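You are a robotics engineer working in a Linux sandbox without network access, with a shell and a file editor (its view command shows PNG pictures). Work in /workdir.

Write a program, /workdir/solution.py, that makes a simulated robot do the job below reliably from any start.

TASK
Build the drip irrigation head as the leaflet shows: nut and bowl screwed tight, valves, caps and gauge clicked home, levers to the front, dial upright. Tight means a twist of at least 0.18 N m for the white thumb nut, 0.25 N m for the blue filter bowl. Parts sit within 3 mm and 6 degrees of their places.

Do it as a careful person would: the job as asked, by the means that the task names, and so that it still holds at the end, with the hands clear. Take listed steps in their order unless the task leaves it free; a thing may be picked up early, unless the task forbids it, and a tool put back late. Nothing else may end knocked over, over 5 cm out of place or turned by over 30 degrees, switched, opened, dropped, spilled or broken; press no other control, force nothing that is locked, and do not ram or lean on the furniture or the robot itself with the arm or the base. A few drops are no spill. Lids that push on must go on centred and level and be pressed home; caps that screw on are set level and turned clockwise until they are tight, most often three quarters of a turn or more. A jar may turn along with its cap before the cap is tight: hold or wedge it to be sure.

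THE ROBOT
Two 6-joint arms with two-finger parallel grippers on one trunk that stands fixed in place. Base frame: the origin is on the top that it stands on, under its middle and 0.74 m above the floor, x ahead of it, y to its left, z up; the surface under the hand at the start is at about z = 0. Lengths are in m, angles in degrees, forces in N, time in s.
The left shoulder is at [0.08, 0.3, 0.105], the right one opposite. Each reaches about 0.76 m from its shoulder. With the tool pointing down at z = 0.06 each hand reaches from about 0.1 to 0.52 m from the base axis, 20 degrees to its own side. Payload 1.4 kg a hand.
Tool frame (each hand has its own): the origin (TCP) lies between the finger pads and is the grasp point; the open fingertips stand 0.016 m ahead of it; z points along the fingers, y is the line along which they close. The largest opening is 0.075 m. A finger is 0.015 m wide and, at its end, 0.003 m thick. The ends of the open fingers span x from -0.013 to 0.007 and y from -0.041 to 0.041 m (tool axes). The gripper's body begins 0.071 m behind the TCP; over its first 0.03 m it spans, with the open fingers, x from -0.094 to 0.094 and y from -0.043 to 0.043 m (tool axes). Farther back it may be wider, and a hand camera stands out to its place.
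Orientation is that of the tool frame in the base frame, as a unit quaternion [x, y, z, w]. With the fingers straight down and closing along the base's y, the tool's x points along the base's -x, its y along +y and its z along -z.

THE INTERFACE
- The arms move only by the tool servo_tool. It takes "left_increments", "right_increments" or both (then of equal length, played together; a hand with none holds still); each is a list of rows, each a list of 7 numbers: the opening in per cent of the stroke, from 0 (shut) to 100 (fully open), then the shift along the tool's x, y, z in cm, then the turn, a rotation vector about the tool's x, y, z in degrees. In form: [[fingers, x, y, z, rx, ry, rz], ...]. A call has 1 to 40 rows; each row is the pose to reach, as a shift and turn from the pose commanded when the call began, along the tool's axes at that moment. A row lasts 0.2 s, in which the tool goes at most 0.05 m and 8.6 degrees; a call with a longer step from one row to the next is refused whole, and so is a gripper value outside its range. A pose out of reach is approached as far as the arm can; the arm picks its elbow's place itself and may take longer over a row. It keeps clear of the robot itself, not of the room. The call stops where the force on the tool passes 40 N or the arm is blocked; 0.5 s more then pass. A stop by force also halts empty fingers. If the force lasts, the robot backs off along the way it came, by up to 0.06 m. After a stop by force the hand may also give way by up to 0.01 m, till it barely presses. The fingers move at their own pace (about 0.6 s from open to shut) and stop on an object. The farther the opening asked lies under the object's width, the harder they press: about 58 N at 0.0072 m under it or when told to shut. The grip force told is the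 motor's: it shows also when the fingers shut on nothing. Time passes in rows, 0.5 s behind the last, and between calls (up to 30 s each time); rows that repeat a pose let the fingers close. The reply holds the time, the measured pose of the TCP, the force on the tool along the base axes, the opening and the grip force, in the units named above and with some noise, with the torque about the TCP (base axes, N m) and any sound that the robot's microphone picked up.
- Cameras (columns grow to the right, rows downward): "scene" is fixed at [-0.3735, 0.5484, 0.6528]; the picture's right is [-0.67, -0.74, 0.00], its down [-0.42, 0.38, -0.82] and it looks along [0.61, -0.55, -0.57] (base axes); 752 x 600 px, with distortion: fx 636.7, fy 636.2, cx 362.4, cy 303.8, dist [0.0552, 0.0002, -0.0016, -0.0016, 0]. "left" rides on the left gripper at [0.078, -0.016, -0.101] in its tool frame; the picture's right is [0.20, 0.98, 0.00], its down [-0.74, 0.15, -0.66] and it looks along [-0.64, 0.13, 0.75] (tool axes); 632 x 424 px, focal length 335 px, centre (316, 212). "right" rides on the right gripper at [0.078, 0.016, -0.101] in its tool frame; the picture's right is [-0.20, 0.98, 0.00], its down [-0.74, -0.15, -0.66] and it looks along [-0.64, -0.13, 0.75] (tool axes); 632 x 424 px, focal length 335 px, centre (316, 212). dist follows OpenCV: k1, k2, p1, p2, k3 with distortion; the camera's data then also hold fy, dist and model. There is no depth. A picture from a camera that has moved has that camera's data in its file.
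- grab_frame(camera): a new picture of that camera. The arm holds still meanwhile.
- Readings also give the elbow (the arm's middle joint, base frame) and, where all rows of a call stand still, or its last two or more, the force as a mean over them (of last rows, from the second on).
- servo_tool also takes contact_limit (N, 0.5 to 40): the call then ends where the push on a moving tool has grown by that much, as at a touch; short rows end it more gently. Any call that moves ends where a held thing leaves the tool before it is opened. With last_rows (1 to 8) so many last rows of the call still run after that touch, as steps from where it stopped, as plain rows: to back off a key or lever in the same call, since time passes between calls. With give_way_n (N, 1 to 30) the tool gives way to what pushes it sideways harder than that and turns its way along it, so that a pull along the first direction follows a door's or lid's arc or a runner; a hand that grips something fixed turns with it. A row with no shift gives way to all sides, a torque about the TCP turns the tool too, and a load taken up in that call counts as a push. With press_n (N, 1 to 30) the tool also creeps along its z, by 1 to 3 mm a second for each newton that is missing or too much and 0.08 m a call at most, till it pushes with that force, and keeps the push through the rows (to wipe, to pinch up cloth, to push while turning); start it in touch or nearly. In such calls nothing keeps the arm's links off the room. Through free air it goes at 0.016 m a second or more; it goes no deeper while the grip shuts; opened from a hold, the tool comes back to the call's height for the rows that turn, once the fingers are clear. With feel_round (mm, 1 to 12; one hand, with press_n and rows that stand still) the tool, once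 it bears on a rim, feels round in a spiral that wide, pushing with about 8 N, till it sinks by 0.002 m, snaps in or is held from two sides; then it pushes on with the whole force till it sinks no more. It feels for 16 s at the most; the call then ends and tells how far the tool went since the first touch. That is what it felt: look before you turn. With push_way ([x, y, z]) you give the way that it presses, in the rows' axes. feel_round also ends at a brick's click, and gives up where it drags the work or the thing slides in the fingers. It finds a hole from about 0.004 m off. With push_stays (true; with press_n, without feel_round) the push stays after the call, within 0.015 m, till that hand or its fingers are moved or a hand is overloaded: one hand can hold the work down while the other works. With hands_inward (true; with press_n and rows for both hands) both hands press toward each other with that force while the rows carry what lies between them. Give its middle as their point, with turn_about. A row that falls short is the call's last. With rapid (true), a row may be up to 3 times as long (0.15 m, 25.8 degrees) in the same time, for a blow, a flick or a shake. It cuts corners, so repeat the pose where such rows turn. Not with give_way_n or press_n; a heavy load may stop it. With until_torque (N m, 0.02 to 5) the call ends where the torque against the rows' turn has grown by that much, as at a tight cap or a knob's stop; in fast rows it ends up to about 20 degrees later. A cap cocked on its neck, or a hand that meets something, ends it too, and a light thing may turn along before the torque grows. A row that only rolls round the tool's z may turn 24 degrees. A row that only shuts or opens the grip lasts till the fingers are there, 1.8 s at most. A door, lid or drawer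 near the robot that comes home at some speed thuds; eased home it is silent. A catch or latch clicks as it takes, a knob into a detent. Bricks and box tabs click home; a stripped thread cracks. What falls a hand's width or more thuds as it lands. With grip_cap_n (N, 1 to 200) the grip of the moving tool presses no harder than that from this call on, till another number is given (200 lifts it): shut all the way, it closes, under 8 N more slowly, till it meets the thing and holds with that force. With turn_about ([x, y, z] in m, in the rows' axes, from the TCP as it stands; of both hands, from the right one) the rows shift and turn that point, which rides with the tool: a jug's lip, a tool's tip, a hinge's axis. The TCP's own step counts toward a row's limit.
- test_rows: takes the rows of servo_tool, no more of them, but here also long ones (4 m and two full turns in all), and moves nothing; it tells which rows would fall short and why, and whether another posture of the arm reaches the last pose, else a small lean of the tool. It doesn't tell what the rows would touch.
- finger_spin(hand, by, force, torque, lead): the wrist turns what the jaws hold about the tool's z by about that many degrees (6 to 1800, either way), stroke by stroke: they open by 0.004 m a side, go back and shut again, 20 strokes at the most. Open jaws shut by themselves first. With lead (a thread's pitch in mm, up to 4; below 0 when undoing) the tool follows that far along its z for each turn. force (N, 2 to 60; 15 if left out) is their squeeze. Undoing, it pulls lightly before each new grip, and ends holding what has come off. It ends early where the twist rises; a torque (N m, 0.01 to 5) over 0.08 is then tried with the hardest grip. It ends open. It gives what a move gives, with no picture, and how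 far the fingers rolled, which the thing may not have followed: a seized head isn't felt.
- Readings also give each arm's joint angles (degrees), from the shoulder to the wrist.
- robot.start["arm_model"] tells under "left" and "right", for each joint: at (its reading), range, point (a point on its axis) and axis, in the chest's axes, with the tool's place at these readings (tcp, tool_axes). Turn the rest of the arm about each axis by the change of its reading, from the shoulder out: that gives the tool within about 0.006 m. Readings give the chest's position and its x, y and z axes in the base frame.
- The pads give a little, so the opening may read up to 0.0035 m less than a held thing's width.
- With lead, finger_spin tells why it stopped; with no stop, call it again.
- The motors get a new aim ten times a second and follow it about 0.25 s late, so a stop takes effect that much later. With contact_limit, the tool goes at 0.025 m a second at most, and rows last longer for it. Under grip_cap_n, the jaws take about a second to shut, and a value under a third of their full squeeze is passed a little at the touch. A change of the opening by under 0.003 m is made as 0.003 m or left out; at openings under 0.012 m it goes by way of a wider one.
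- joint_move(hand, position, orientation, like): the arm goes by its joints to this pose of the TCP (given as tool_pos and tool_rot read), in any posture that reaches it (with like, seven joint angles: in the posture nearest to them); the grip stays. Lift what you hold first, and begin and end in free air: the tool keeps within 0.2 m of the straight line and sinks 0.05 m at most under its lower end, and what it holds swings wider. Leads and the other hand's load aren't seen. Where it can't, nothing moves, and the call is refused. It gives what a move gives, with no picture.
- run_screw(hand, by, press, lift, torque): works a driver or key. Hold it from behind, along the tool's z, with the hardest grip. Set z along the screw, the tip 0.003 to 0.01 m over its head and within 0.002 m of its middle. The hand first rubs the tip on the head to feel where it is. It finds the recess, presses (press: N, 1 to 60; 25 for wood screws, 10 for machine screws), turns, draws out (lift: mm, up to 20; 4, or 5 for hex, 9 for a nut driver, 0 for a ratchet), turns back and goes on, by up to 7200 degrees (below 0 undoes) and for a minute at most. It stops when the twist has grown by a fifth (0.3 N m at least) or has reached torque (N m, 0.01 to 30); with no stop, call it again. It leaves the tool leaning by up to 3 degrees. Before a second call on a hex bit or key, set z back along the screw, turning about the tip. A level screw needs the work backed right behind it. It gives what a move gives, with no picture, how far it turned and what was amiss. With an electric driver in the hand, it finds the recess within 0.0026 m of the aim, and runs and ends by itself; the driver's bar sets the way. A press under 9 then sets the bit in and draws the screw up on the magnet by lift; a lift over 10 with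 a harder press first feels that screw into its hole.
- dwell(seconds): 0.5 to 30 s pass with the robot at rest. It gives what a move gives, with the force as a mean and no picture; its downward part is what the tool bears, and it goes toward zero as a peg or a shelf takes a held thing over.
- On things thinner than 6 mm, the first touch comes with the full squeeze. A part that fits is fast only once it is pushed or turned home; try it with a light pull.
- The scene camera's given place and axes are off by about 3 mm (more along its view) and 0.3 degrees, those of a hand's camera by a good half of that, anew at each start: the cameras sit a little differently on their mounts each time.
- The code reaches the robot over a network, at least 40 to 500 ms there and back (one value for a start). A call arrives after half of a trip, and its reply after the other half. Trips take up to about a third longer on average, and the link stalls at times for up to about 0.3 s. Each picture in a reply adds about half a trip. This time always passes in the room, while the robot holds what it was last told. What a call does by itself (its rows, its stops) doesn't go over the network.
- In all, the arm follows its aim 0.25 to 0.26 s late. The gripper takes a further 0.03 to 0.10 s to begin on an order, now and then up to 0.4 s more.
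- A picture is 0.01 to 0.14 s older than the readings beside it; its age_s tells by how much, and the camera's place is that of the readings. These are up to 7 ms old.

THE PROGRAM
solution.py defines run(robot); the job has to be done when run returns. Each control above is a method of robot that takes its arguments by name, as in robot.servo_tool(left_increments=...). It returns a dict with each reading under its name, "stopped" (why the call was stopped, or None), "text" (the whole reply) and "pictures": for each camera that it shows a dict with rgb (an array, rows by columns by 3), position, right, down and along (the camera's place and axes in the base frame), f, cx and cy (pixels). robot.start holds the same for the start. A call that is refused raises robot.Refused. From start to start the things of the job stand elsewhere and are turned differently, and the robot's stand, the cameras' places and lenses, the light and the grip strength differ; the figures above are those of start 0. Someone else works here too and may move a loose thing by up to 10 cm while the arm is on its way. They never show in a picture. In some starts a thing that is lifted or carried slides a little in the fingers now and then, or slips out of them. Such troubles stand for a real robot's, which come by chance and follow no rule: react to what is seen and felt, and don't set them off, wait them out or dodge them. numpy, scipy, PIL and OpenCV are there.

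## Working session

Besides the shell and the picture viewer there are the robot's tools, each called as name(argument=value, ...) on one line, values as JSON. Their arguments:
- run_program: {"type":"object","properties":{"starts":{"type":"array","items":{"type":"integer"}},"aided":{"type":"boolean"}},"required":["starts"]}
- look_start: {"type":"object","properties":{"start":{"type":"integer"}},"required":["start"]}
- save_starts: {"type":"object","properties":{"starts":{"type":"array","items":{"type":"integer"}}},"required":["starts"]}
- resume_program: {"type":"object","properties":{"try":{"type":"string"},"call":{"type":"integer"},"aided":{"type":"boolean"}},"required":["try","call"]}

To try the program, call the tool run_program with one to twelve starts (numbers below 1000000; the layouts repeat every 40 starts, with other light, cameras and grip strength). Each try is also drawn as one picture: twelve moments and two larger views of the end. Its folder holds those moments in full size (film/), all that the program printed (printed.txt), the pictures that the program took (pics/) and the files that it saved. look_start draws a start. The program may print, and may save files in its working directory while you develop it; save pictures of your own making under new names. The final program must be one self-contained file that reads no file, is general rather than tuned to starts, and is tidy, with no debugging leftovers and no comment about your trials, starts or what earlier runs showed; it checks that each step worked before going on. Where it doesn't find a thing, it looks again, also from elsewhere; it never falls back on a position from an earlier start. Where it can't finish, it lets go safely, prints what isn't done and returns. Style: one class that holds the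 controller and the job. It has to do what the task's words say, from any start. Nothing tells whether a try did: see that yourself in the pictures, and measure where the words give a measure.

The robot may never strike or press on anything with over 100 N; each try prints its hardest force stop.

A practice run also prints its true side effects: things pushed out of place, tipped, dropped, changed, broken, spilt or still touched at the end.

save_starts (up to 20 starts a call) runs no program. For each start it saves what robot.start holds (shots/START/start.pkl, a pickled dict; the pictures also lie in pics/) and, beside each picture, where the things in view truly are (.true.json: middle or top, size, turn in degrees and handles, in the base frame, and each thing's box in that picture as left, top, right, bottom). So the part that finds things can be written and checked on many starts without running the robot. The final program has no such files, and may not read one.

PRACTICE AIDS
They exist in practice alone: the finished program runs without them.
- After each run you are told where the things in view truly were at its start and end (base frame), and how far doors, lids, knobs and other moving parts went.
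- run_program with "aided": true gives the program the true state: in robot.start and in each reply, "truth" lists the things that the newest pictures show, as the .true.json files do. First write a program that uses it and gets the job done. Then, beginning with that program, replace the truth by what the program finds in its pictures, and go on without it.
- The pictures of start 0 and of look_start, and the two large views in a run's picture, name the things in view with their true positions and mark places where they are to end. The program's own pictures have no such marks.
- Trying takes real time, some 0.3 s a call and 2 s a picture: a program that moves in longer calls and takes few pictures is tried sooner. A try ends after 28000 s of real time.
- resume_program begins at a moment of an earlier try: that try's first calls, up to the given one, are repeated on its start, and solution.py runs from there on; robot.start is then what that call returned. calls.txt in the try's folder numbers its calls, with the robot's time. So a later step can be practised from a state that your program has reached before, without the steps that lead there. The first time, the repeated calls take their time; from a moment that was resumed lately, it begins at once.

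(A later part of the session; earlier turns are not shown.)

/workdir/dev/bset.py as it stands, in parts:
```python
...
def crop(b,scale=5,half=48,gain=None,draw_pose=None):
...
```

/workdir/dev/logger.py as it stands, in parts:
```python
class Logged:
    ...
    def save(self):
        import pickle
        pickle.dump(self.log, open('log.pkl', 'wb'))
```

View /workdir/v/a.png

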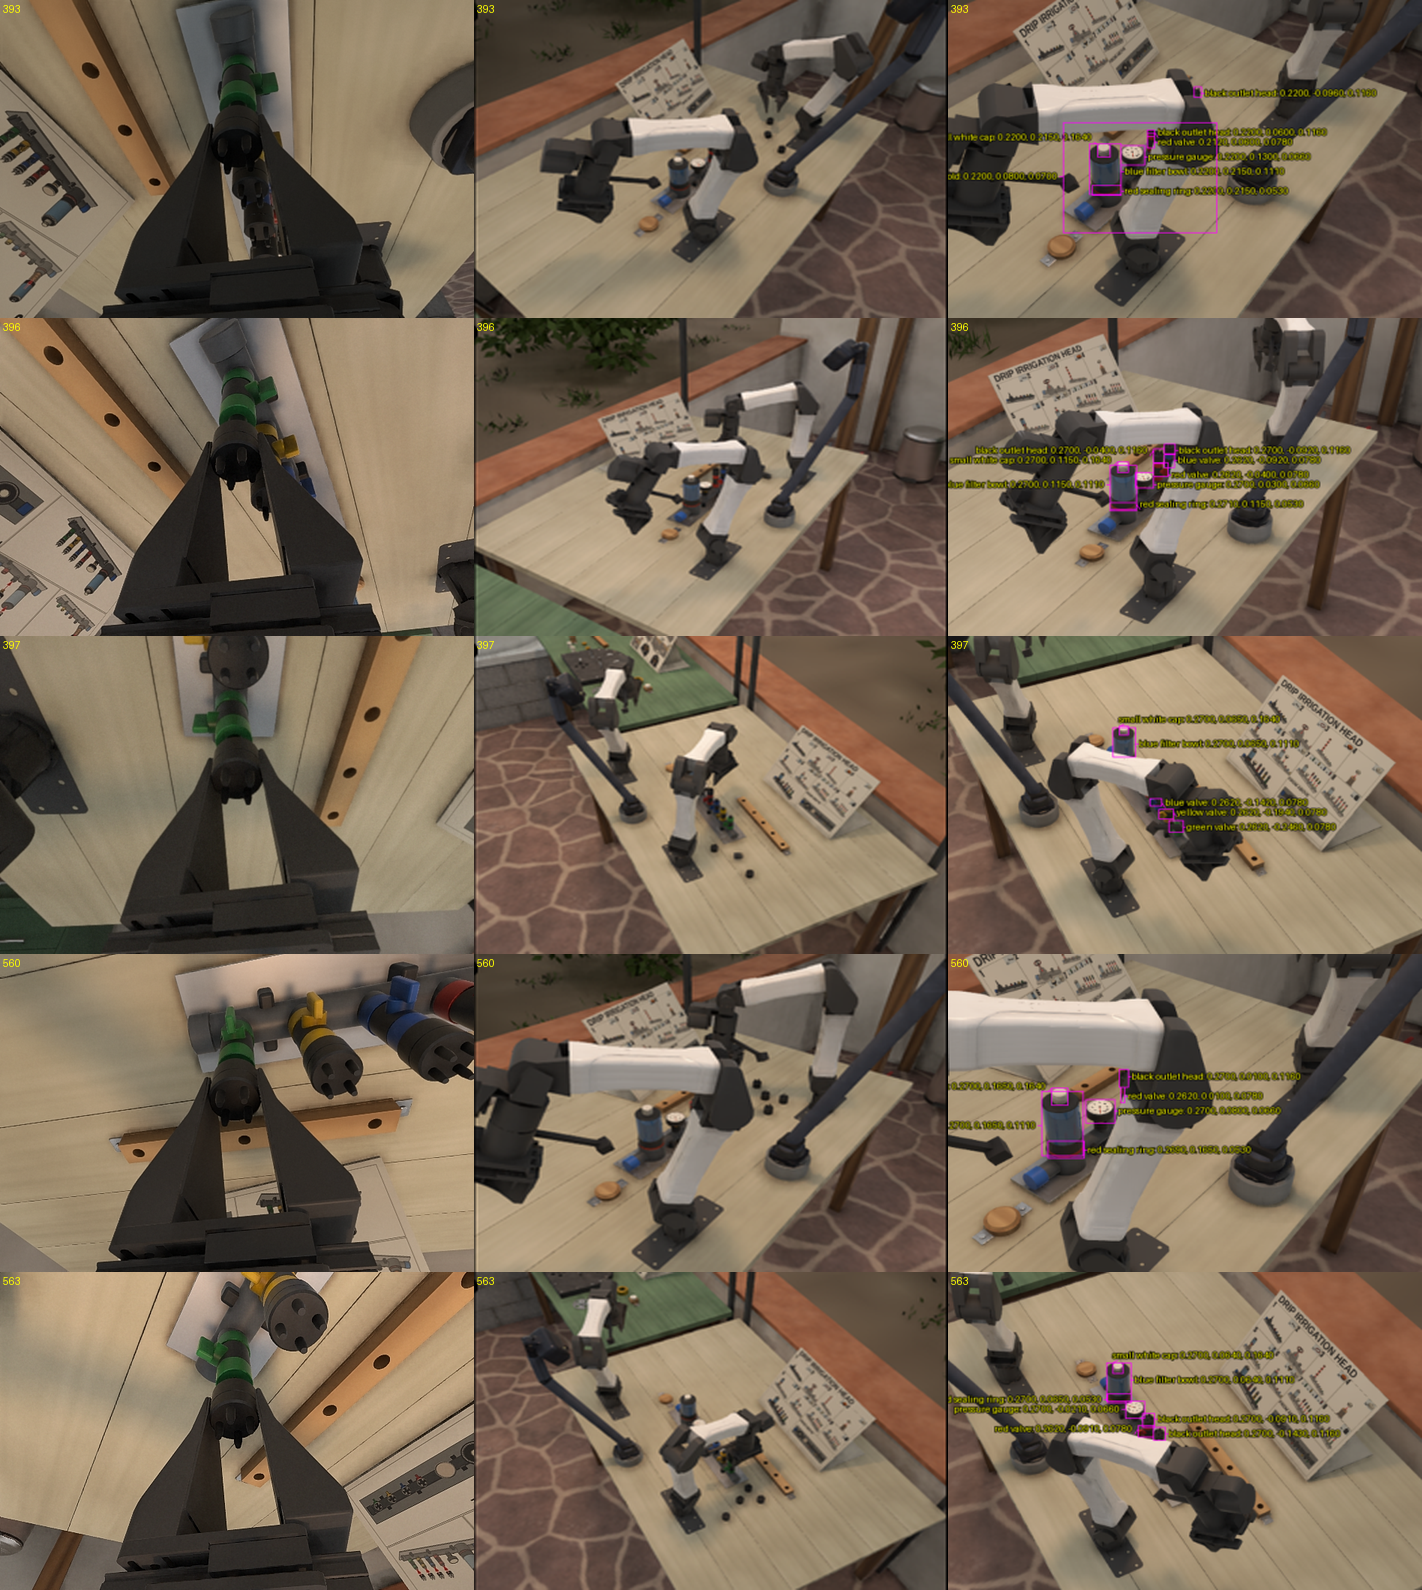

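run_program(starts=[564,565,566,567,568,569,570,571,572,573,574,575])

```text
start 564: the program ran to its end; ended at 1316 s after 605 calls; force stops 0; side effects: none; picture: runs/056_start564/film.png
truly, at the start (base frame, m): orange filter pack middle [0.127, 0.158, 0.007], turned -79.0 degrees; orange filter pack middle [0.165, 0.0, 0.007], turned 5.0 degrees; orange filter pack middle [0.48, -0.088, 0.007], turned 102.0 degrees; orange filter pack middle [0.081, 0.006, 0.007], turned 175.0 degrees; white thumb nut middle [0.329, 0.253, 0.008], turned -165.0 degrees; blue filter bowl middle [0.51, 0.308, 0.029], turned 145.0 degrees; small white cap middle [0.373, 0.052, 0.009], turned -96.0 degrees; pressure gauge middle [0.398, -0.037, 0.024], turned -1.0 degrees; red valve middle [0.392, -0.325, 0.042], turned -90.0 degrees; black outlet head middle [0.154, -0.358, 0.016], turned -115.0 degrees; blue valve middle [0.392, -0.195, 0.042], turned -90.0 degrees; black outlet head middle [0.253, -0.457, 0.016], turned -69.0 degrees; yellow valve middle [0.392, -0.39, 0.042], turned -90.0 degrees; black outlet head middle [0.301, -0.335, 0.016], turned -72.0 degrees; green valve middle [0.392, -0.26, 0.042], turned -90.0 degrees; black outlet head middle [0.331, -0.393, 0.016], turned -61.0 degrees
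truly, at the end (base frame, m): blue filter bowl middle [0.27, 0.065, 0.111], turned 70.0 degrees; small white cap middle [0.27, 0.065, 0.164], turned -97.0 degrees; pressure gauge middle [0.27, -0.02, 0.066], turned -90.0 degrees; red valve middle [0.262, -0.09, 0.078], turned -90.0 degrees; black outlet head middle [0.269, -0.246, 0.117], turned -90.0 degrees; blue valve middle [0.262, -0.142, 0.078], turned -90.0 degrees; black outlet head middle [0.269, -0.143, 0.117], turned -89.0 degrees; yellow valve middle [0.262, -0.194, 0.078], turned -89.0 degrees; black outlet head middle [0.27, -0.09, 0.116], turned -90.0 degrees; green valve middle [0.262, -0.246, 0.078], turned -89.0 degrees; black outlet head middle [0.269, -0.194, 0.116], turned 0.0 degrees
Trouble: the head does not show clearly.
The head is built.

start 565: the program ran to its end; ended at 1717 s after 741 calls; force stops 0; side effects: none; picture: runs/056_start565/film.png
truly, at the start (base frame, m): red sealing ring middle [0.25, 0.27, 0.015], turned -90.0 degrees; orange filter pack middle [0.611, 0.083, 0.007], turned -34.0 degrees; orange filter pack middle [0.117, 0.055, 0.007], turned 167.0 degrees; orange filter pack middle [0.392, 0.099, 0.007], turned 151.0 degrees; orange filter pack middle [0.472, 0.388, 0.007], turned 21.0 degrees; white thumb nut middle [0.248, 0.448, 0.008], turned 145.0 degrees; blue filter bowl middle [0.407, 0.269, 0.029], turned 95.0 degrees; red valve middle [0.392, -0.275, 0.042], turned -90.0 degrees; blue valve middle [0.392, -0.145, 0.042], turned -90.0 degrees; black outlet head middle [0.245, -0.288, 0.013], turned -23.0 degrees; yellow valve middle [0.392, -0.34, 0.042], turned -90.0 degrees; black outlet head middle [0.299, -0.306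, 0.016], turned -90.0 degrees; green valve middle [0.392, -0.21, 0.042], turned -90.0 degrees; black outlet head middle [0.342, -0.399, 0.013], turned -107.0 degrees; leaflet middle [0.635, -0.223, 0.133], turned -97.0 degrees; drip manifold middle [0.27, -0.02, 0.07], turned -90.0 degrees
truly, at the end (base frame, m): blue filter bowl middle [0.27, 0.115, 0.111], turned -171.0 degrees; small white cap middle [0.27, 0.115, 0.164], turned -20.0 degrees; pressure gauge middle [0.27, 0.03, 0.066], turned -90.0 degrees; red valve middle [0.262, -0.04, 0.078], turned -89.0 degrees; black outlet head middle [0.269, -0.092, 0.117], turned -180.0 degrees; blue valve middle [0.262, -0.092, 0.078], turned -89.0 degrees; black outlet head middle [0.27, -0.144, 0.116], turned 180.0 degrees; yellow valve middle [0.262, -0.144, 0.078], turned -90.0 degrees; black outlet head middle [0.27, -0.04, 0.116], turned -90.0 degrees; green valve middle [0.262, -0.196, 0.078], turned -89.0 degrees; black outlet head middle [0.269, -0.197, 0.116], turned -90.0 degrees
Trouble: the fingers did not close on the pack (gap 0 mm).
Trouble: the pack is not where it was seen.
Trouble: the pack is not where it was seen.
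Trouble: the fingers do not get round the part.
Trouble: there is no free way for the right arm.
The head is built.

start 566: the program ran to its end; ended at 1505 s after 658 calls; force stops 0; side effects: none; picture: runs/056_start566/film.png
truly, at the start (base frame, m): red sealing ring middle [0.25, 0.12, 0.015], turned -90.0 degrees; orange filter pack middle [0.377, 0.014, 0.007], turned -69.0 degrees; orange filter pack middle [0.338, 0.163, 0.007], turned -157.0 degrees; white thumb nut middle [0.348, 0.265, 0.008], turned -77.0 degrees; blue filter bowl middle [0.466, 0.156, 0.029], turned 139.0 degrees; small white cap middle [0.365, -0.125, 0.009], turned -93.0 degrees; pressure gauge middle [0.4, -0.215, 0.03], turned -90.0 degrees; red valve middle [0.392, -0.425, 0.042], turned -90.0 degrees; black outlet head middle [0.174, -0.309, 0.016], turned -84.0 degrees; blue valve middle [0.392, -0.295, 0.042], turned -90.0 degrees; black outlet head middle [0.117, -0.461, 0.013], turned -176.0 degrees; yellow valve middle [0.392, -0.49, 0.042], turned -90.0 degrees; black outlet head middle [0.295, -0.428, 0.016], turned -62.0 degrees; green valve middle [0.392, -0.36, 0.042], turned -90.0 degrees; black outlet head middle [0.216, -0.467, 0.013], turned 74.0 degrees; drip manifold middle [0.27, -0.17, 0.07], turned -90.0 degrees
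truly, at the end (base frame, m): red sealing ring middle [0.27, -0.034, 0.053], turned -58.0 degrees; blue filter bowl middle [0.27, -0.035, 0.111], turned 54.0 degrees; small white cap middle [0.27, -0.035, 0.164], turned -93.0 degrees; pressure gauge middle [0.27, -0.12, 0.066], turned -90.0 degrees; black outlet head middle [0.269, -0.346, 0.117], turned 180.0 degrees; yellow valve middle [0.262, -0.294, 0.078], turned -89.0 degrees; black outlet head middle [0.27, -0.19, 0.116], turned 0.0 degrees; green valve middle [0.262, -0.346, 0.078], turned -89.0 degrees; black outlet head middle [0.27, -0.294, 0.116], turned 180.0 degrees; drip manifold middle [0.27, -0.17, 0.07], turned -90.0 degrees
The head is built.

start 567: the program ran to its end; ended at 1744 s after 699 calls; force stops 1, the hardest at 40 N; side effects: none; picture: runs/056_start567/film.png
truly, at the start (base frame, m): red sealing ring middle [0.25, 0.02, 0.015], turned -90.0 degrees; orange filter pack middle [0.509, -0.421, 0.007], turned -135.0 degrees; orange filter pack middle [0.486, -0.221, 0.007], turned 19.0 degrees; orange filter pack middle [0.138, -0.024, 0.007], turned -3.0 degrees; white thumb nut middle [0.338, 0.046, 0.008], turned 38.0 degrees; blue filter bowl middle [0.416, -0.053, 0.056], turned -95.0 degrees; small white cap middle [0.392, -0.216, 0.009], turned 19.0 degrees; pressure gauge middle [0.4, -0.315, 0.03], turned -90.0 degrees; red valve middle [0.392, -0.525, 0.042], turned -90.0 degrees; black outlet head middle [0.113, -0.552, 0.013], turned -70.0 degrees; blue valve middle [0.392, -0.395, 0.042], turned -90.0 degrees; black outlet head middle [0.177, -0.597, 0.013], turned -8.0 degrees; yellow valve middle [0.392, -0.59, 0.042], turned -90.0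 degrees; black outlet head middle [0.178, -0.455, 0.016], turned -63.0 degrees; green valve middle [0.392, -0.46, 0.042], turned -90.0 degrees; black outlet head middle [0.242, -0.631, 0.013], turned 36.0 degrees
truly, at the end (base frame, m): red sealing ring middle [0.27, -0.135, 0.053], turned -81.0 degrees; orange filter pack middle [0.27, -0.136, 0.079], turned -85.0 degrees; orange filter pack middle [0.27, -0.135, 0.093], turned -3.0 degrees; blue filter bowl middle [0.27, -0.135, 0.111], turned -100.0 degrees; small white cap middle [0.27, -0.135, 0.164], turned 80.0 degrees; pressure gauge middle [0.27, -0.22, 0.066], turned -90.0 degrees; red valve middle [0.262, -0.29, 0.078], turned -89.0 degrees; black outlet head middle [0.269, -0.446, 0.116], turned 1.0 degrees; blue valve middle [0.262, -0.342, 0.078], turned -89.0 degrees; black outlet head middle [0.269, -0.342, 0.116], turned 1.0 degrees; yellow valve middle [0.262, -0.394, 0.078], turned -89.0 degrees; black outlet head middle [0.27, -0.29, 0.116], turned 0.0 degrees; green valve middle [0.262, -0.446, 0.078], turned -89.0 degrees; black outlet head middle [0.27, -0.393, 0.116], turned 90.0 degrees; drip manifold middle [0.27, -0.27, 0.07], turned -90.0 degrees
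The head is built.

start 568: the program ran to its end; ended at 1352 s after 608 calls; force stops 0; side effects: none; picture: runs/056_start568/film.png
truly, at the start (base frame, m): red sealing ring middle [0.25, 0.22, 0.015], turned -90.0 degrees; orange filter pack middle [0.466, -0.183, 0.007], turned 168.0 degrees; orange filter pack middle [0.497, 0.245, 0.007], turned 120.0 degrees; orange filter pack middle [0.577, 0.145, 0.007], turned -53.0 degrees; orange filter pack middle [0.165, 0.12, 0.007], turned -152.0 degrees; white thumb nut middle [0.354, 0.262, 0.008], turned -68.0 degrees; blue filter bowl middle [0.389, 0.159, 0.056], turned -86.0 degrees; small white cap middle [0.357, -0.021, 0.009], turned 80.0 degrees; pressure gauge middle [0.4, -0.115, 0.03], turned -90.0 degrees; red valve middle [0.392, -0.325, 0.042], turned -90.0 degrees; black outlet head middle [0.27, -0.331, 0.016], turned -53.0 degrees; blue valve middle [0.392, -0.195, 0.042], turned -90.0 degrees; yellow valve middle [0.392, -0.39, 0.042], turned -90.0 degrees; black outlet head middle [0.324, -0.331, 0.013], turned 12.0 degrees; green valve middle [0.392, -0.26, 0.042], turned -90.0 degrees; leaflet middle [0.645, -0.143, 0.133], turned -87.0 degrees
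truly, at the end (base frame, m): red sealing ring middle [0.271, 0.065, 0.053], turned -168.0 degrees; blue filter bowl middle [0.27, 0.065, 0.111], turned -92.0 degrees; small white cap middle [0.27, 0.065, 0.164], turned 109.0 degrees; pressure gauge middle [0.27, -0.02, 0.066], turned -90.0 degrees; red valve middle [0.262, -0.09, 0.078], turned -90.0 degrees; black outlet head middle [0.27, -0.194, 0.116], turned -90.0 degrees; blue valve middle [0.262, -0.142, 0.078], turned -90.0 degrees; black outlet head middle [0.27, -0.09, 0.116], turned -90.0 degrees; yellow valve middle [0.262, -0.194, 0.078], turned -89.0 degrees; black outlet head middle [0.269, -0.246, 0.117], turned 1.0 degrees; green valve middle [0.262, -0.246, 0.078], turned -89.0 degrees; black outlet head middle [0.27, -0.142, 0.116], turned 0.0 degrees
The head is built.

start 569: the program ran to its end; ended at 1340 s after 626 calls; force stops 0; side effects: none; picture: runs/056_start569/film.png
truly, at the start (base frame, m): red sealing ring middle [0.25, 0.12, 0.015], turned -90.0 degrees; orange filter pack middle [0.354, 0.228, 0.007], turned -15.0 degrees; orange filter pack middle [0.183, -0.096, 0.007], turned 2.0 degrees; orange filter pack middle [0.261, 0.277, 0.007], turned -44.0 degrees; orange filter pack middle [0.51, 0.162, 0.007], turned -63.0 degrees; white thumb nut middle [0.352, 0.129, 0.008], turned 157.0 degrees; blue filter bowl middle [0.459, 0.024, 0.056], turned -71.0 degrees; pressure gauge middle [0.4, -0.215, 0.03], turned -90.0 degrees; red valve middle [0.392, -0.425, 0.042], turned -90.0 degrees; black outlet head middle [0.126, -0.442, 0.013], turned 31.0 degrees; blue valve middle [0.392, -0.295, 0.042], turned -90.0 degrees; black outlet head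 middle [0.205, -0.469, 0.016], turned -66.0 degrees; yellow valve middle [0.392, -0.49, 0.042], turned -90.0 degrees; black outlet head middle [0.188, -0.361, 0.016], turned -83.0 degrees; green valve middle [0.392, -0.36, 0.042], turned -90.0 degrees; black outlet head middle [0.26, -0.536, 0.016], turned -71.0 degrees
truly, at the end (base frame, m): red sealing ring middle [0.27, -0.034, 0.053], turned -104.0 degrees; orange filter pack middle [0.27, -0.034, 0.093], turned -23.0 degrees; orange filter pack middle [0.27, -0.035, 0.107], turned -25.0 degrees; orange filter pack middle [0.27, -0.034, 0.079], turned -113.0 degrees; orange filter pack middle [0.27, -0.034, 0.121], turned -128.0 degrees; white thumb nut middle [0.27, -0.035, 0.135], turned 137.0 degrees; blue filter bowl middle [0.27, -0.035, 0.111], turned -76.0 degrees; small white cap middle [0.27, -0.035, 0.164], turned 172.0 degrees; pressure gauge middle [0.27, -0.12, 0.066], turned -90.0 degrees; red valve middle [0.262, -0.19, 0.078], turned -89.0 degrees; black outlet head middle [0.27, -0.346, 0.116], turned -179.0 degrees; blue valve middle [0.262, -0.242, 0.078], turned -90.0 degrees; black outlet head middle [0.27, -0.242, 0.116], turned 0.0 degrees; yellow valve middle [0.262, -0.294, 0.078], turned -90.0 degrees; black outlet head middle [0.27, -0.19, 0.116], turned -91.0 degrees; green valve middle [0.262, -0.346, 0.078], turned -89.0 degrees
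Trouble: the pack is not where it was seen.
Trouble: the pack is not where it was seen.
The head is built.

start 570: the program ran to its end; ended at 1568 s after 690 calls; force stops 1, the hardest at 40 N; side effects: none; picture: runs/056_start570/film.png
truly, at the start (base frame, m): red sealing ring middle [0.25, 0.12, 0.015], turned -90.0 degrees; orange filter pack middle [0.434, -0.035, 0.007], turned 10.0 degrees; orange filter pack middle [0.124, 0.1, 0.007], turned 125.0 degrees; orange filter pack middle [0.502, -0.005, 0.007], turned -30.0 degrees; orange filter pack middle [0.241, 0.3, 0.007], turned 175.0 degrees; white thumb nut middle [0.242, 0.223, 0.008], turned -20.0 degrees; blue filter bowl middle [0.476, 0.143, 0.029], turned 149.0 degrees; small white cap middle [0.356, -0.068, 0.009], turned -15.0 degrees; pressure gauge middle [0.385, -0.1, 0.022], turned -140.0 degrees; red valve middle [0.392, -0.425, 0.042], turned -90.0 degrees; black outlet head middle [0.24, -0.43, 0.016], turned -108.0 degrees; blue valve middle [0.392, -0.295, 0.042], turned -90.0 degrees; black outlet head middle [0.154, -0.422, 0.013], turned 37.0 degrees; yellow valve middle [0.392, -0.49, 0.042], turned -90.0 degrees; black outlet head middle [0.187, -0.337, 0.016], turned -106.0 degrees; green valve middle [0.392, -0.36, 0.042], turned -90.0 degrees
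truly, at the end (base frame, m): red sealing ring middle [0.27, -0.037, 0.053], turned -64.0 degrees; blue filter bowl middle [0.27, -0.037, 0.111], turned 55.0 degrees; small white cap middle [0.27, -0.037, 0.164], turned -14.0 degrees; pressure gauge middle [0.27, -0.122, 0.066], turned -89.0 degrees; red valve middle [0.262, -0.192, 0.078], turned -90.0 degrees; black outlet head middle [0.27, -0.192, 0.116], turned -90.0 degrees; blue valve middle [0.263, -0.244, 0.078], turned -89.0 degrees; black outlet head middle [0.27, -0.296, 0.116], turned 180.0 degrees; yellow valve middle [0.262, -0.296, 0.078], turned -89.0 degrees; black outlet head middle [0.27, -0.244, 0.116], turned -91.0 degrees; green valve middle [0.262, -0.348, 0.078], turned -89.0 degrees; black outlet head middle [0.269, -0.348, 0.116], turned 0.0 degrees; drip manifold middle [0.27, -0.172, 0.07], turned -90.0 degrees; leaflet middle [0.591, -0.346, 0.133], turned -84.0 degrees
The head is built.

start 571: the program ran to its end; ended at 1749 s after 704 calls; force stops 0; side effects: none; picture: runs/056_start571/film.png
truly, at the start (base frame, m): red sealing ring middle [0.25, 0.27, 0.015], turned -90.0 degrees; orange filter pack middle [0.479, 0.066, 0.007], turned -84.0 degrees; orange filter pack middle [0.388, 0.281, 0.007], turned -166.0 degrees; orange filter pack middle [0.433, 0.399, 0.007], turned 167.0 degrees; white thumb nut middle [0.397, 0.198, 0.008], turned 161.0 degrees; blue filter bowl middle [0.47, 0.23, 0.056], turned -102.0 degrees; pressure gauge middle [0.4, -0.065, 0.03], turned -90.0 degrees; red valve middle [0.392, -0.275, 0.042], turned -90.0 degrees; black outlet head middle [0.162, -0.234, 0.016], turned -75.0 degrees; blue valve middle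 [0.392, -0.145, 0.042], turned -90.0 degrees; black outlet head middle [0.176, -0.385, 0.013], turned 115.0 degrees; yellow valve middle [0.392, -0.34, 0.042], turned -90.0 degrees; black outlet head middle [0.186, -0.286, 0.016], turned -75.0 degrees; green valve middle [0.392, -0.21, 0.042], turned -90.0 degrees; black outlet head middle [0.304, -0.288, 0.013], turned -170.0 degrees; leaflet middle [0.656, -0.12, 0.133], turned -96.0 degrees
truly, at the end (base frame, m): red sealing ring middle [0.27, 0.114, 0.053], turned 180.0 degrees; blue filter bowl middle [0.27, 0.115, 0.111], turned -61.0 degrees; small white cap middle [0.27, 0.115, 0.164], turned 124.0 degrees; pressure gauge middle [0.27, 0.03, 0.066], turned -90.0 degrees; red valve middle [0.262, -0.04, 0.078], turned -90.0 degrees; blue valve middle [0.262, -0.092, 0.078], turned -89.0 degrees; yellow valve middle [0.262, -0.144, 0.078], turned -90.0 degrees; green valve middle [0.262, -0.196, 0.078], turned -89.0 degrees; black outlet head middle [0.269, -0.196, 0.116], turned 180.0 degrees
Trouble: the pack is not where it was seen.
Trouble: the pack is not where it was seen.
Trouble: the pack is not where it was seen.
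Trouble: the bowl is not where it was seen.
Trouble: the head is not where it was seen.
The head is built.

start 572: the program ran to its end; ended at 1356 s after 607 calls; force stops 0; side effects: none; picture: runs/056_start572/film.png
truly, at the start (base frame, m): red sealing ring middle [0.25, 0.42, 0.015], turned -90.0 degrees; orange filter pack middle [0.178, 0.114, 0.007], turned -100.0 degrees; orange filter pack middle [0.47, 0.217, 0.007], turned 150.0 degrees; orange filter pack middle [0.165, 0.245, 0.007], turned 21.0 degrees; orange filter pack middle [0.168, 0.371, 0.007], turned 110.0 degrees; white thumb nut middle [0.283, 0.515, 0.008], turned 35.0 degrees; blue filter bowl middle [0.366, 0.445, 0.056], turned -51.0 degrees; small white cap middle [0.368, 0.211, 0.009], turned 106.0 degrees; pressure gauge middle [0.4, 0.085, 0.03], turned -90.0 degrees; red valve middle [0.392, -0.125, 0.042], turned -90.0 degrees; black outlet head middle [0.156, -0.137, 0.013], turned -46.0 degrees; blue valve middle [0.392, 0.005, 0.042], turned -90.0 degrees; black outlet head middle [0.166, -0.216, 0.016], turned -103.0 degrees; yellow valve middle [0.392, -0.19, 0.042], turned -90.0 degrees; black outlet head middle [0.25, -0.18, 0.016], turned -114.0 degrees; green valve middle [0.392, -0.06, 0.042], turned -90.0 degrees
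truly, at the end (base frame, m): red sealing ring middle [0.27, 0.265, 0.053], turned -73.0 degrees; blue filter bowl middle [0.27, 0.265, 0.111], turned -60.0 degrees; small white cap middle [0.27, 0.265, 0.164], turned 166.0 degrees; pressure gauge middle [0.27, 0.18, 0.066], turned -90.0 degrees; red valve middle [0.262, 0.11, 0.078], turned -90.0 degrees; black outlet head middle [0.269, -0.047, 0.117], turned -180.0 degrees; blue valve middle [0.262, 0.058, 0.078], turned -90.0 degrees; black outlet head middle [0.269, 0.11, 0.116], turned 180.0 degrees; yellow valve middle [0.261, 0.006, 0.078], turned -89.0 degrees; black outlet head middle [0.269, 0.058, 0.116], turned -91.0 degrees; green valve middle [0.262, -0.046, 0.078], turned -89.0 degrees; black outlet head middle [0.269, 0.006, 0.116], turned 180.0 degrees; drip manifold middle [0.27, 0.13, 0.07], turned -90.0 degrees
Trouble: the fingers did not close on the pack (gap 0 mm).
Trouble: the pack is not where it was seen.
The head is built.

start 573: the program ran to its end; ended at 1293 s after 597 calls; force stops 0; side effects: none; picture: runs/056_start573/film.png
truly, at the start (base frame, m): red sealing ring middle [0.2, 0.47, 0.015], turned -90.0 degrees; orange filter pack middle [0.435, 0.453, 0.007], turned 19.0 degrees; orange filter pack middle [0.055, 0.438, 0.007], turned 135.0 degrees; orange filter pack middle [0.493, 0.305, 0.007], turned -81.0 degrees; orange filter pack middle [0.344, 0.599, 0.007], turned 124.0 degrees; white thumb nut middle [0.282, 0.474, 0.008], turned -85.0 degrees; blue filter bowl middle [0.347, 0.366, 0.056], turned -105.0 degrees; small white cap middle [0.323, 0.218, 0.009], turned 136.0 degrees; pressure gauge middle [0.35, 0.135, 0.03],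 turned -90.0 degrees; red valve middle [0.342, -0.075, 0.042], turned -90.0 degrees; black outlet head middle [0.142, -0.082, 0.016], turned -82.0 degrees; blue valve middle [0.342, 0.055, 0.042], turned -90.0 degrees; black outlet head middle [0.064, -0.063, 0.016], turned -126.0 degrees; black outlet head middle [0.128, 0.008, 0.016], turned -80.0 degrees; green valve middle [0.342, -0.01, 0.042], turned -90.0 degrees; black outlet head middle [0.168, -0.16, 0.016], turned -55.0 degrees
truly, at the end (base frame, m): red sealing ring middle [0.22, 0.315, 0.053], turned -90.0 degrees; blue filter bowl middle [0.22, 0.315, 0.111], turned -80.0 degrees; small white cap middle [0.22, 0.315, 0.164], turned 137.0 degrees; pressure gauge middle [0.22, 0.23, 0.066], turned -90.0 degrees; red valve middle [0.212, 0.16, 0.078], turned -90.0 degrees; black outlet head middle [0.22, 0.108, 0.116], turned -90.0 degrees; blue valve middle [0.212, 0.108, 0.078], turned -91.0 degrees; black outlet head middle [0.22, 0.056, 0.116], turned -90.0 degrees; yellow valve middle [0.212, 0.056, 0.078], turned -90.0 degrees; black outlet head middle [0.22, 0.16, 0.116], turned -90.0 degrees; green valve middle [0.212, 0.004, 0.078], turned -89.0 degrees; black outlet head middle [0.22, 0.004, 0.116], turned 180.0 degrees; drip manifold middle [0.22, 0.18, 0.07], turned -90.0 degrees
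The head is built.

start 574: the program ran to its end; ended at 1440 s after 649 calls; force stops 0; side effects: none; picture: runs/056_start574/film.png
truly, at the start (base frame, m): red sealing ring middle [0.25, 0.02, 0.015], turned -90.0 degrees; orange filter pack middle [0.548, 0.045, 0.007], turned -171.0 degrees; orange filter pack middle [0.518, 0.121, 0.007], turned -38.0 degrees; orange filter pack middle [0.412, -0.12, 0.007], turned 8.0 degrees; orange filter pack middle [0.47, -0.307, 0.007], turned -108.0 degrees; white thumb nut middle [0.402, 0.099, 0.008], turned 59.0 degrees; blue filter bowl middle [0.41, 0.003, 0.056], turned -106.0 degrees; pressure gauge middle [0.4, -0.315, 0.03], turned -90.0 degrees; red valve middle [0.392, -0.525, 0.042], turned -90.0 degrees; black outlet head middle [0.134, -0.509, 0.016], turned -70.0 degrees; blue valve middle [0.392, -0.395, 0.042], turned -90.0 degrees; black outlet head middle [0.14, -0.592, 0.013], turned -132.0 degrees; yellow valve middle [0.392, -0.59, 0.042], turned -90.0 degrees; black outlet head middle [0.342, -0.553, 0.016], turned -95.0 degrees; green valve middle [0.392, -0.46, 0.042], turned -90.0 degrees; black outlet head middle [0.331, -0.642, 0.016], turned -56.0 degrees
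truly, at the end (base frame, m): red sealing ring middle [0.271, -0.134, 0.053], turned -158.0 degrees; orange filter pack middle [0.27, -0.135, 0.121], turned -176.0 degrees; orange filter pack middle [0.27, -0.135, 0.107], turned -67.0 degrees; orange filter pack middle [0.269, -0.135, 0.079], turned 8.0 degrees; orange filter pack middle [0.269, -0.135, 0.093], turned -107.0 degrees; white thumb nut middle [0.27, -0.135, 0.135], turned 24.0 degrees; blue filter bowl middle [0.27, -0.135, 0.111], turned -110.0 degrees; small white cap middle [0.27, -0.135, 0.164], turned 0.0 degrees; pressure gauge middle [0.27, -0.22, 0.066], turned -90.0 degrees; red valve middle [0.262, -0.29, 0.078], turned -90.0 degrees; black outlet head middle [0.27, -0.29, 0.116], turned -90.0 degrees; blue valve middle [0.262, -0.342, 0.078], turned -89.0 degrees; yellow valve middle [0.262, -0.394, 0.078], turned -89.0 degrees; black outlet head middle [0.269, -0.342, 0.116], turned -91.0 degrees; green valve middle [0.262, -0.446, 0.078], turned -89.0 degrees; black outlet head middle [0.269, -0.394, 0.116], turned -90.0 degrees
The head is built.

start 575: the program ran to its end; ended at 1586 s after 675 calls; force stops 0; side effects: none; picture: runs/056_start575/film.png
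truly, at the start (base frame, m): red sealing ring middle [0.25, 0.52, 0.015], turned -90.0 degrees; orange filter pack middle [0.489, 0.688, 0.007], turned -79.0 degrees; orange filter pack middle [0.162, 0.281, 0.007], turned 175.0 degrees; orange filter pack middle [0.388, 0.349, 0.007], turned -31.0 degrees; orange filter pack middle [0.128, 0.423, 0.007], turned -158.0 degrees; white thumb nut middle [0.31, 0.64, 0.008], turned 107.0 degrees; blue filter bowl middle [0.416, 0.541, 0.029], turned -175.0 degrees; small white cap middle [0.345, 0.284, 0.009], turned -96.0 degrees; pressure gauge middle [0.441, 0.216, 0.017], turned 113.0 degrees; red valve middle [0.392, -0.025, 0.042], turned -90.0 degrees; black outlet head middle [0.134, -0.017, 0.013], turned 25.0 degrees; blue valve middle [0.392, 0.105, 0.042], turned -90.0 degrees; black outlet head middle [0.179, -0.108, 0.016], turned -83.0 degrees; black outlet head middle [0.198, -0.028, 0.016], turned -95.0 degrees; green valve middle [0.392, 0.04, 0.042], turned -90.0 degrees; black outlet head middle [0.289, -0.13, 0.013], turned -123.0 degrees
truly, at the end (base frame, m): red sealing ring middle [0.271, 0.365, 0.053], turned -165.0 degrees; blue filter bowl middle [0.27, 0.365, 0.111], turned -126.0 degrees; pressure gauge middle [0.27, 0.28, 0.066], turned -89.0 degrees; red valve middle [0.262, 0.21, 0.078], turned -91.0 degrees; black outlet head middle [0.27, 0.054, 0.116], turned 91.0 degrees; blue valve middle [0.262, 0.158, 0.078], turned -91.0 degrees; black outlet head middle [0.27, 0.158, 0.116], turned -90.0 degrees; yellow valve middle [0.262, 0.106, 0.078], turned -91.0 degrees; black outlet head middle [0.27, 0.21, 0.116], turned -90.0 degrees; green valve middle [0.262, 0.054, 0.078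], turned -91.0 degrees; black outlet head middle [0.27, 0.106, 0.117], turned 0.0 degrees; drip manifold middle [0.27, 0.23, 0.07], turned -90.0 degrees
Trouble: the fingers did not close on the cap (gap 0 mm).
Trouble: the cap is not where it was seen.
The head is built.
```

```bash
cd /workdir; python3 - <<'E'
import glob,os
from PIL import Image,ImageDraw
S=[566,571,574,575]; W,H=474,318
im=Image.new('RGB',(W*3,H*len(S)))
for r,s in enumerate(S):
    d='runs/056_start%d'%s
    P=sorted(glob.glob(d+'/pics/*.png'),key=lambda f:int(os.path.basename(f).split('_')[0]))
    F=sorted(glob.glob(d+'/film/*.png'))
    for c,q in enumerate([Image.open(P[-1]),Image.open(F[-2]),Image.open(F[-1])]):
        q=q.convert('RGB')
        if c: w,h=q.size; q=q.crop((w*0.15,h*0.12,w*0.85,h*0.72))
        q=q.resize((W,H),Image.LANCZOS); ImageDraw.Draw(q).text((3,3),str(s),fill=(255,255,0)); im.paste(q,(W*c,H*r))
im.save('v/a.png')
E
```

```text
(no output)
```

View /workdir/v/a.png

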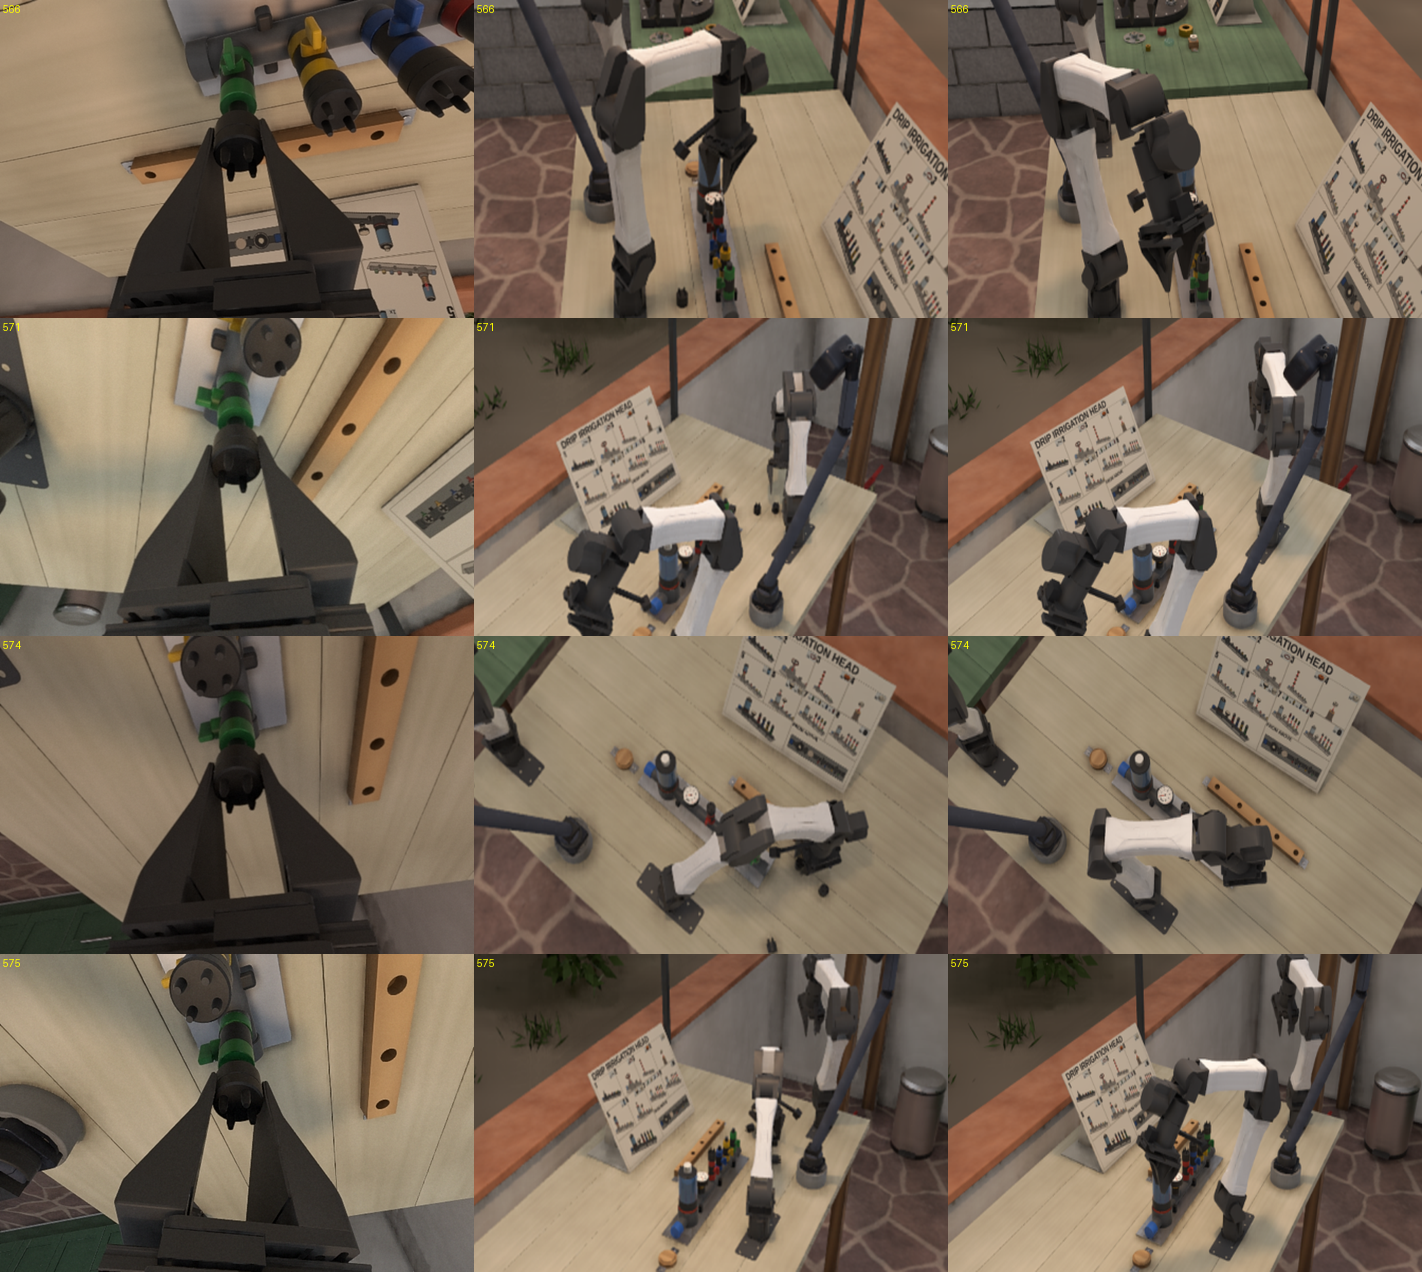

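```bash
cd /workdir && cmp solution.py v/final_054.py && echo same && wc -l solution.py && python3 -m py_compile solution.py && echo compiles && awk 'length>120' solution.py | wc -l && grep -nE "open\(|pickle|truth|\.json|imwrite|\.save\(|np\.load" solution.py | head; grep -nE "^class |^def " solution.py; ls; ls tries 2>/dev/null | tail -5
```

```text
same
2471 solution.py
compiles
0
965:# How far the truth may lie from the readings: the joints' zeros, sag, play and scale, then the places of
1253:        """The change of frame from the plain model to the truth, with what the last picture has added."""
18:def turn(vector):
23:def about(axis, angle):
34:def turn_vector(matrix):
38:def pose(position=(0, 0, 0), axes=np.eye(3)):
44:def inverse(p):
49:def apply(p, points):
55:def shifted(p, shift):
59:def nudged(p, twist):
64:def twist_between(start, end):
69:def motion(pivot, twist):
74:def length(v):
78:def unit(v):
83:def angle_between(a, b):
87:def wrap(angle, period=2 * np.pi):
91:def heading(angle):
95:def spread(*sigmas):
99:def spread_at(covariance, frame, point):
116:def rod(span, radius, colour, at=(0, 0), bore=0.0, axis=2, traced=True):
124:def block(xs, ys, zs, colour, traced=True):
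131:def joined(*shapes):
135:def placed(shape, p):
142:def in_shadow(shape):
149:def beam(start, end, radius, colour="black"):
157:def distance_to(solids, points, limit=0.09):
175:def distance_to_line(start, end, points):
211:def lowest_point(shape):
218:def part_kind(name, colour, shape, height, width, grip, free, rests, turns=0, squeeze=200, rolls=(0,), racked=False):
234:def valve_kind(colour):
242:def ring_poses(foot, ways):
308:def make_view(picture):
325:def project(view, points):
330:def rays(view, pixels):
335:def on_plane(view, pixels, height):
341:def inside(view, pixels, margin=3):
345:def sample(image, pixels):
351:def cast(solids, eye, ways):
390:def screen_depth(view, ways):
402:def outline_points(solid, eye, step):
433:def colour_code(log_rgb):
438:def expected_edges(view, solids, others=None, spacing=4.0):
477:def agreement(step, change):
485:def trace_edges(view, edges, pixels, reach):
507:def edge_slopes(view, points, normals, pivot):
515:def edge_scores(view, edges, place, coarse):
528:def lattice(*spans):
532:def best_shift(view, edges, reach):
541:def fit_model(view, shape, guess, covariance, others=None, search=0, reaches=(6, 4, 2.5, 2)):
582:def best_fit(fits):
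588:def search_bench(view, shape, seeds, span, others, covariance):
604:def pixel_grid(view, stride):
608:def hidden_by(view, solids, stride=6):
618:def in_sight(view, points, solids):
625:def match_leaflet(views, places):
641:def find_leaflet(views, masks, bench):
666:def misfits(tint):
673:def tint_of(colour):
677:def enlarged(view, values, stride):
682:def grown(mask, radius):
686:def weigh_colours(view, bench, known, unknown):
715:def silhouette(view, shape, others, count=26):
732:def gain_of(view, outline, shifts=np.zeros((1, 2))):
740:def bare_share(view, outline):
746:def propped(kind, p):
752:def tipped(view, kind, p):
761:def resting_doubt(kind, p, reach):
774:def read_dial(view, p):
792:def read_barbs(view, p):
813:def read_turn(view, kind, p):
818:def turned_like(p, old):
824:def wrong_end(view, kind, p):
834:def judge(view, kind, guess, others):
849:def find_ring(view, guesses, others):
857:def guesses_at(view, kind, pixel, size, stations, others, tops):
887:def mark_explained(view, shape):
897:def explain_patch(view, kinds, pixel, size, stations, others, fallen):
916:def find_parts(view, kinds, stations, others, wanted, fallen):
973:def forward(base, q):
984:def backward(base, tool):
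1001:def jacobian(base, q, pivot=None):
1008:def raised(q, angle):
1013:def parked_posture(arm, swing=55 * DEG):
1017:def room_in_joints(q):
1022:def error_causes(q, play):
1033:def true_angles(errors, q, play):
1037:def camera_model(arm, q, play, pivot):
1050:def calibrate(arm):
1070:def hand_balls(gap, side):
1084:def link_balls(points):
1091:def guard_room(arm, other, q, gap):
1112:def hull_planes(points):
1117:def hand_screens(tool, gap):
1128:def load_balls(kind, grasp):
1134:def grasps_of(kind):
1159:def span_of(kind, grasp):
1164:def opening_for(kind, grasp):
1168:def centred(kind, held):
1179:def make_place(kind, p, rims=(), final=False, pushed=False, drop=0.0):
1191:class Trouble(Exception):
1195:class Assembler:
2470:def run(robot):
__pycache__
dev
kin.py
mont.py
pics
runs
shots
solution.py
src
src_bak_025
src_bak_026
src_bak_027
src_bak_031
src_bak_032
src_bak_034
src_bak_035
src_bak_037
src_bak_038
src_bak_040
src_bak_045
src_bak_047
src_bak_052
src_bak_054
start0
tab.py
v
```

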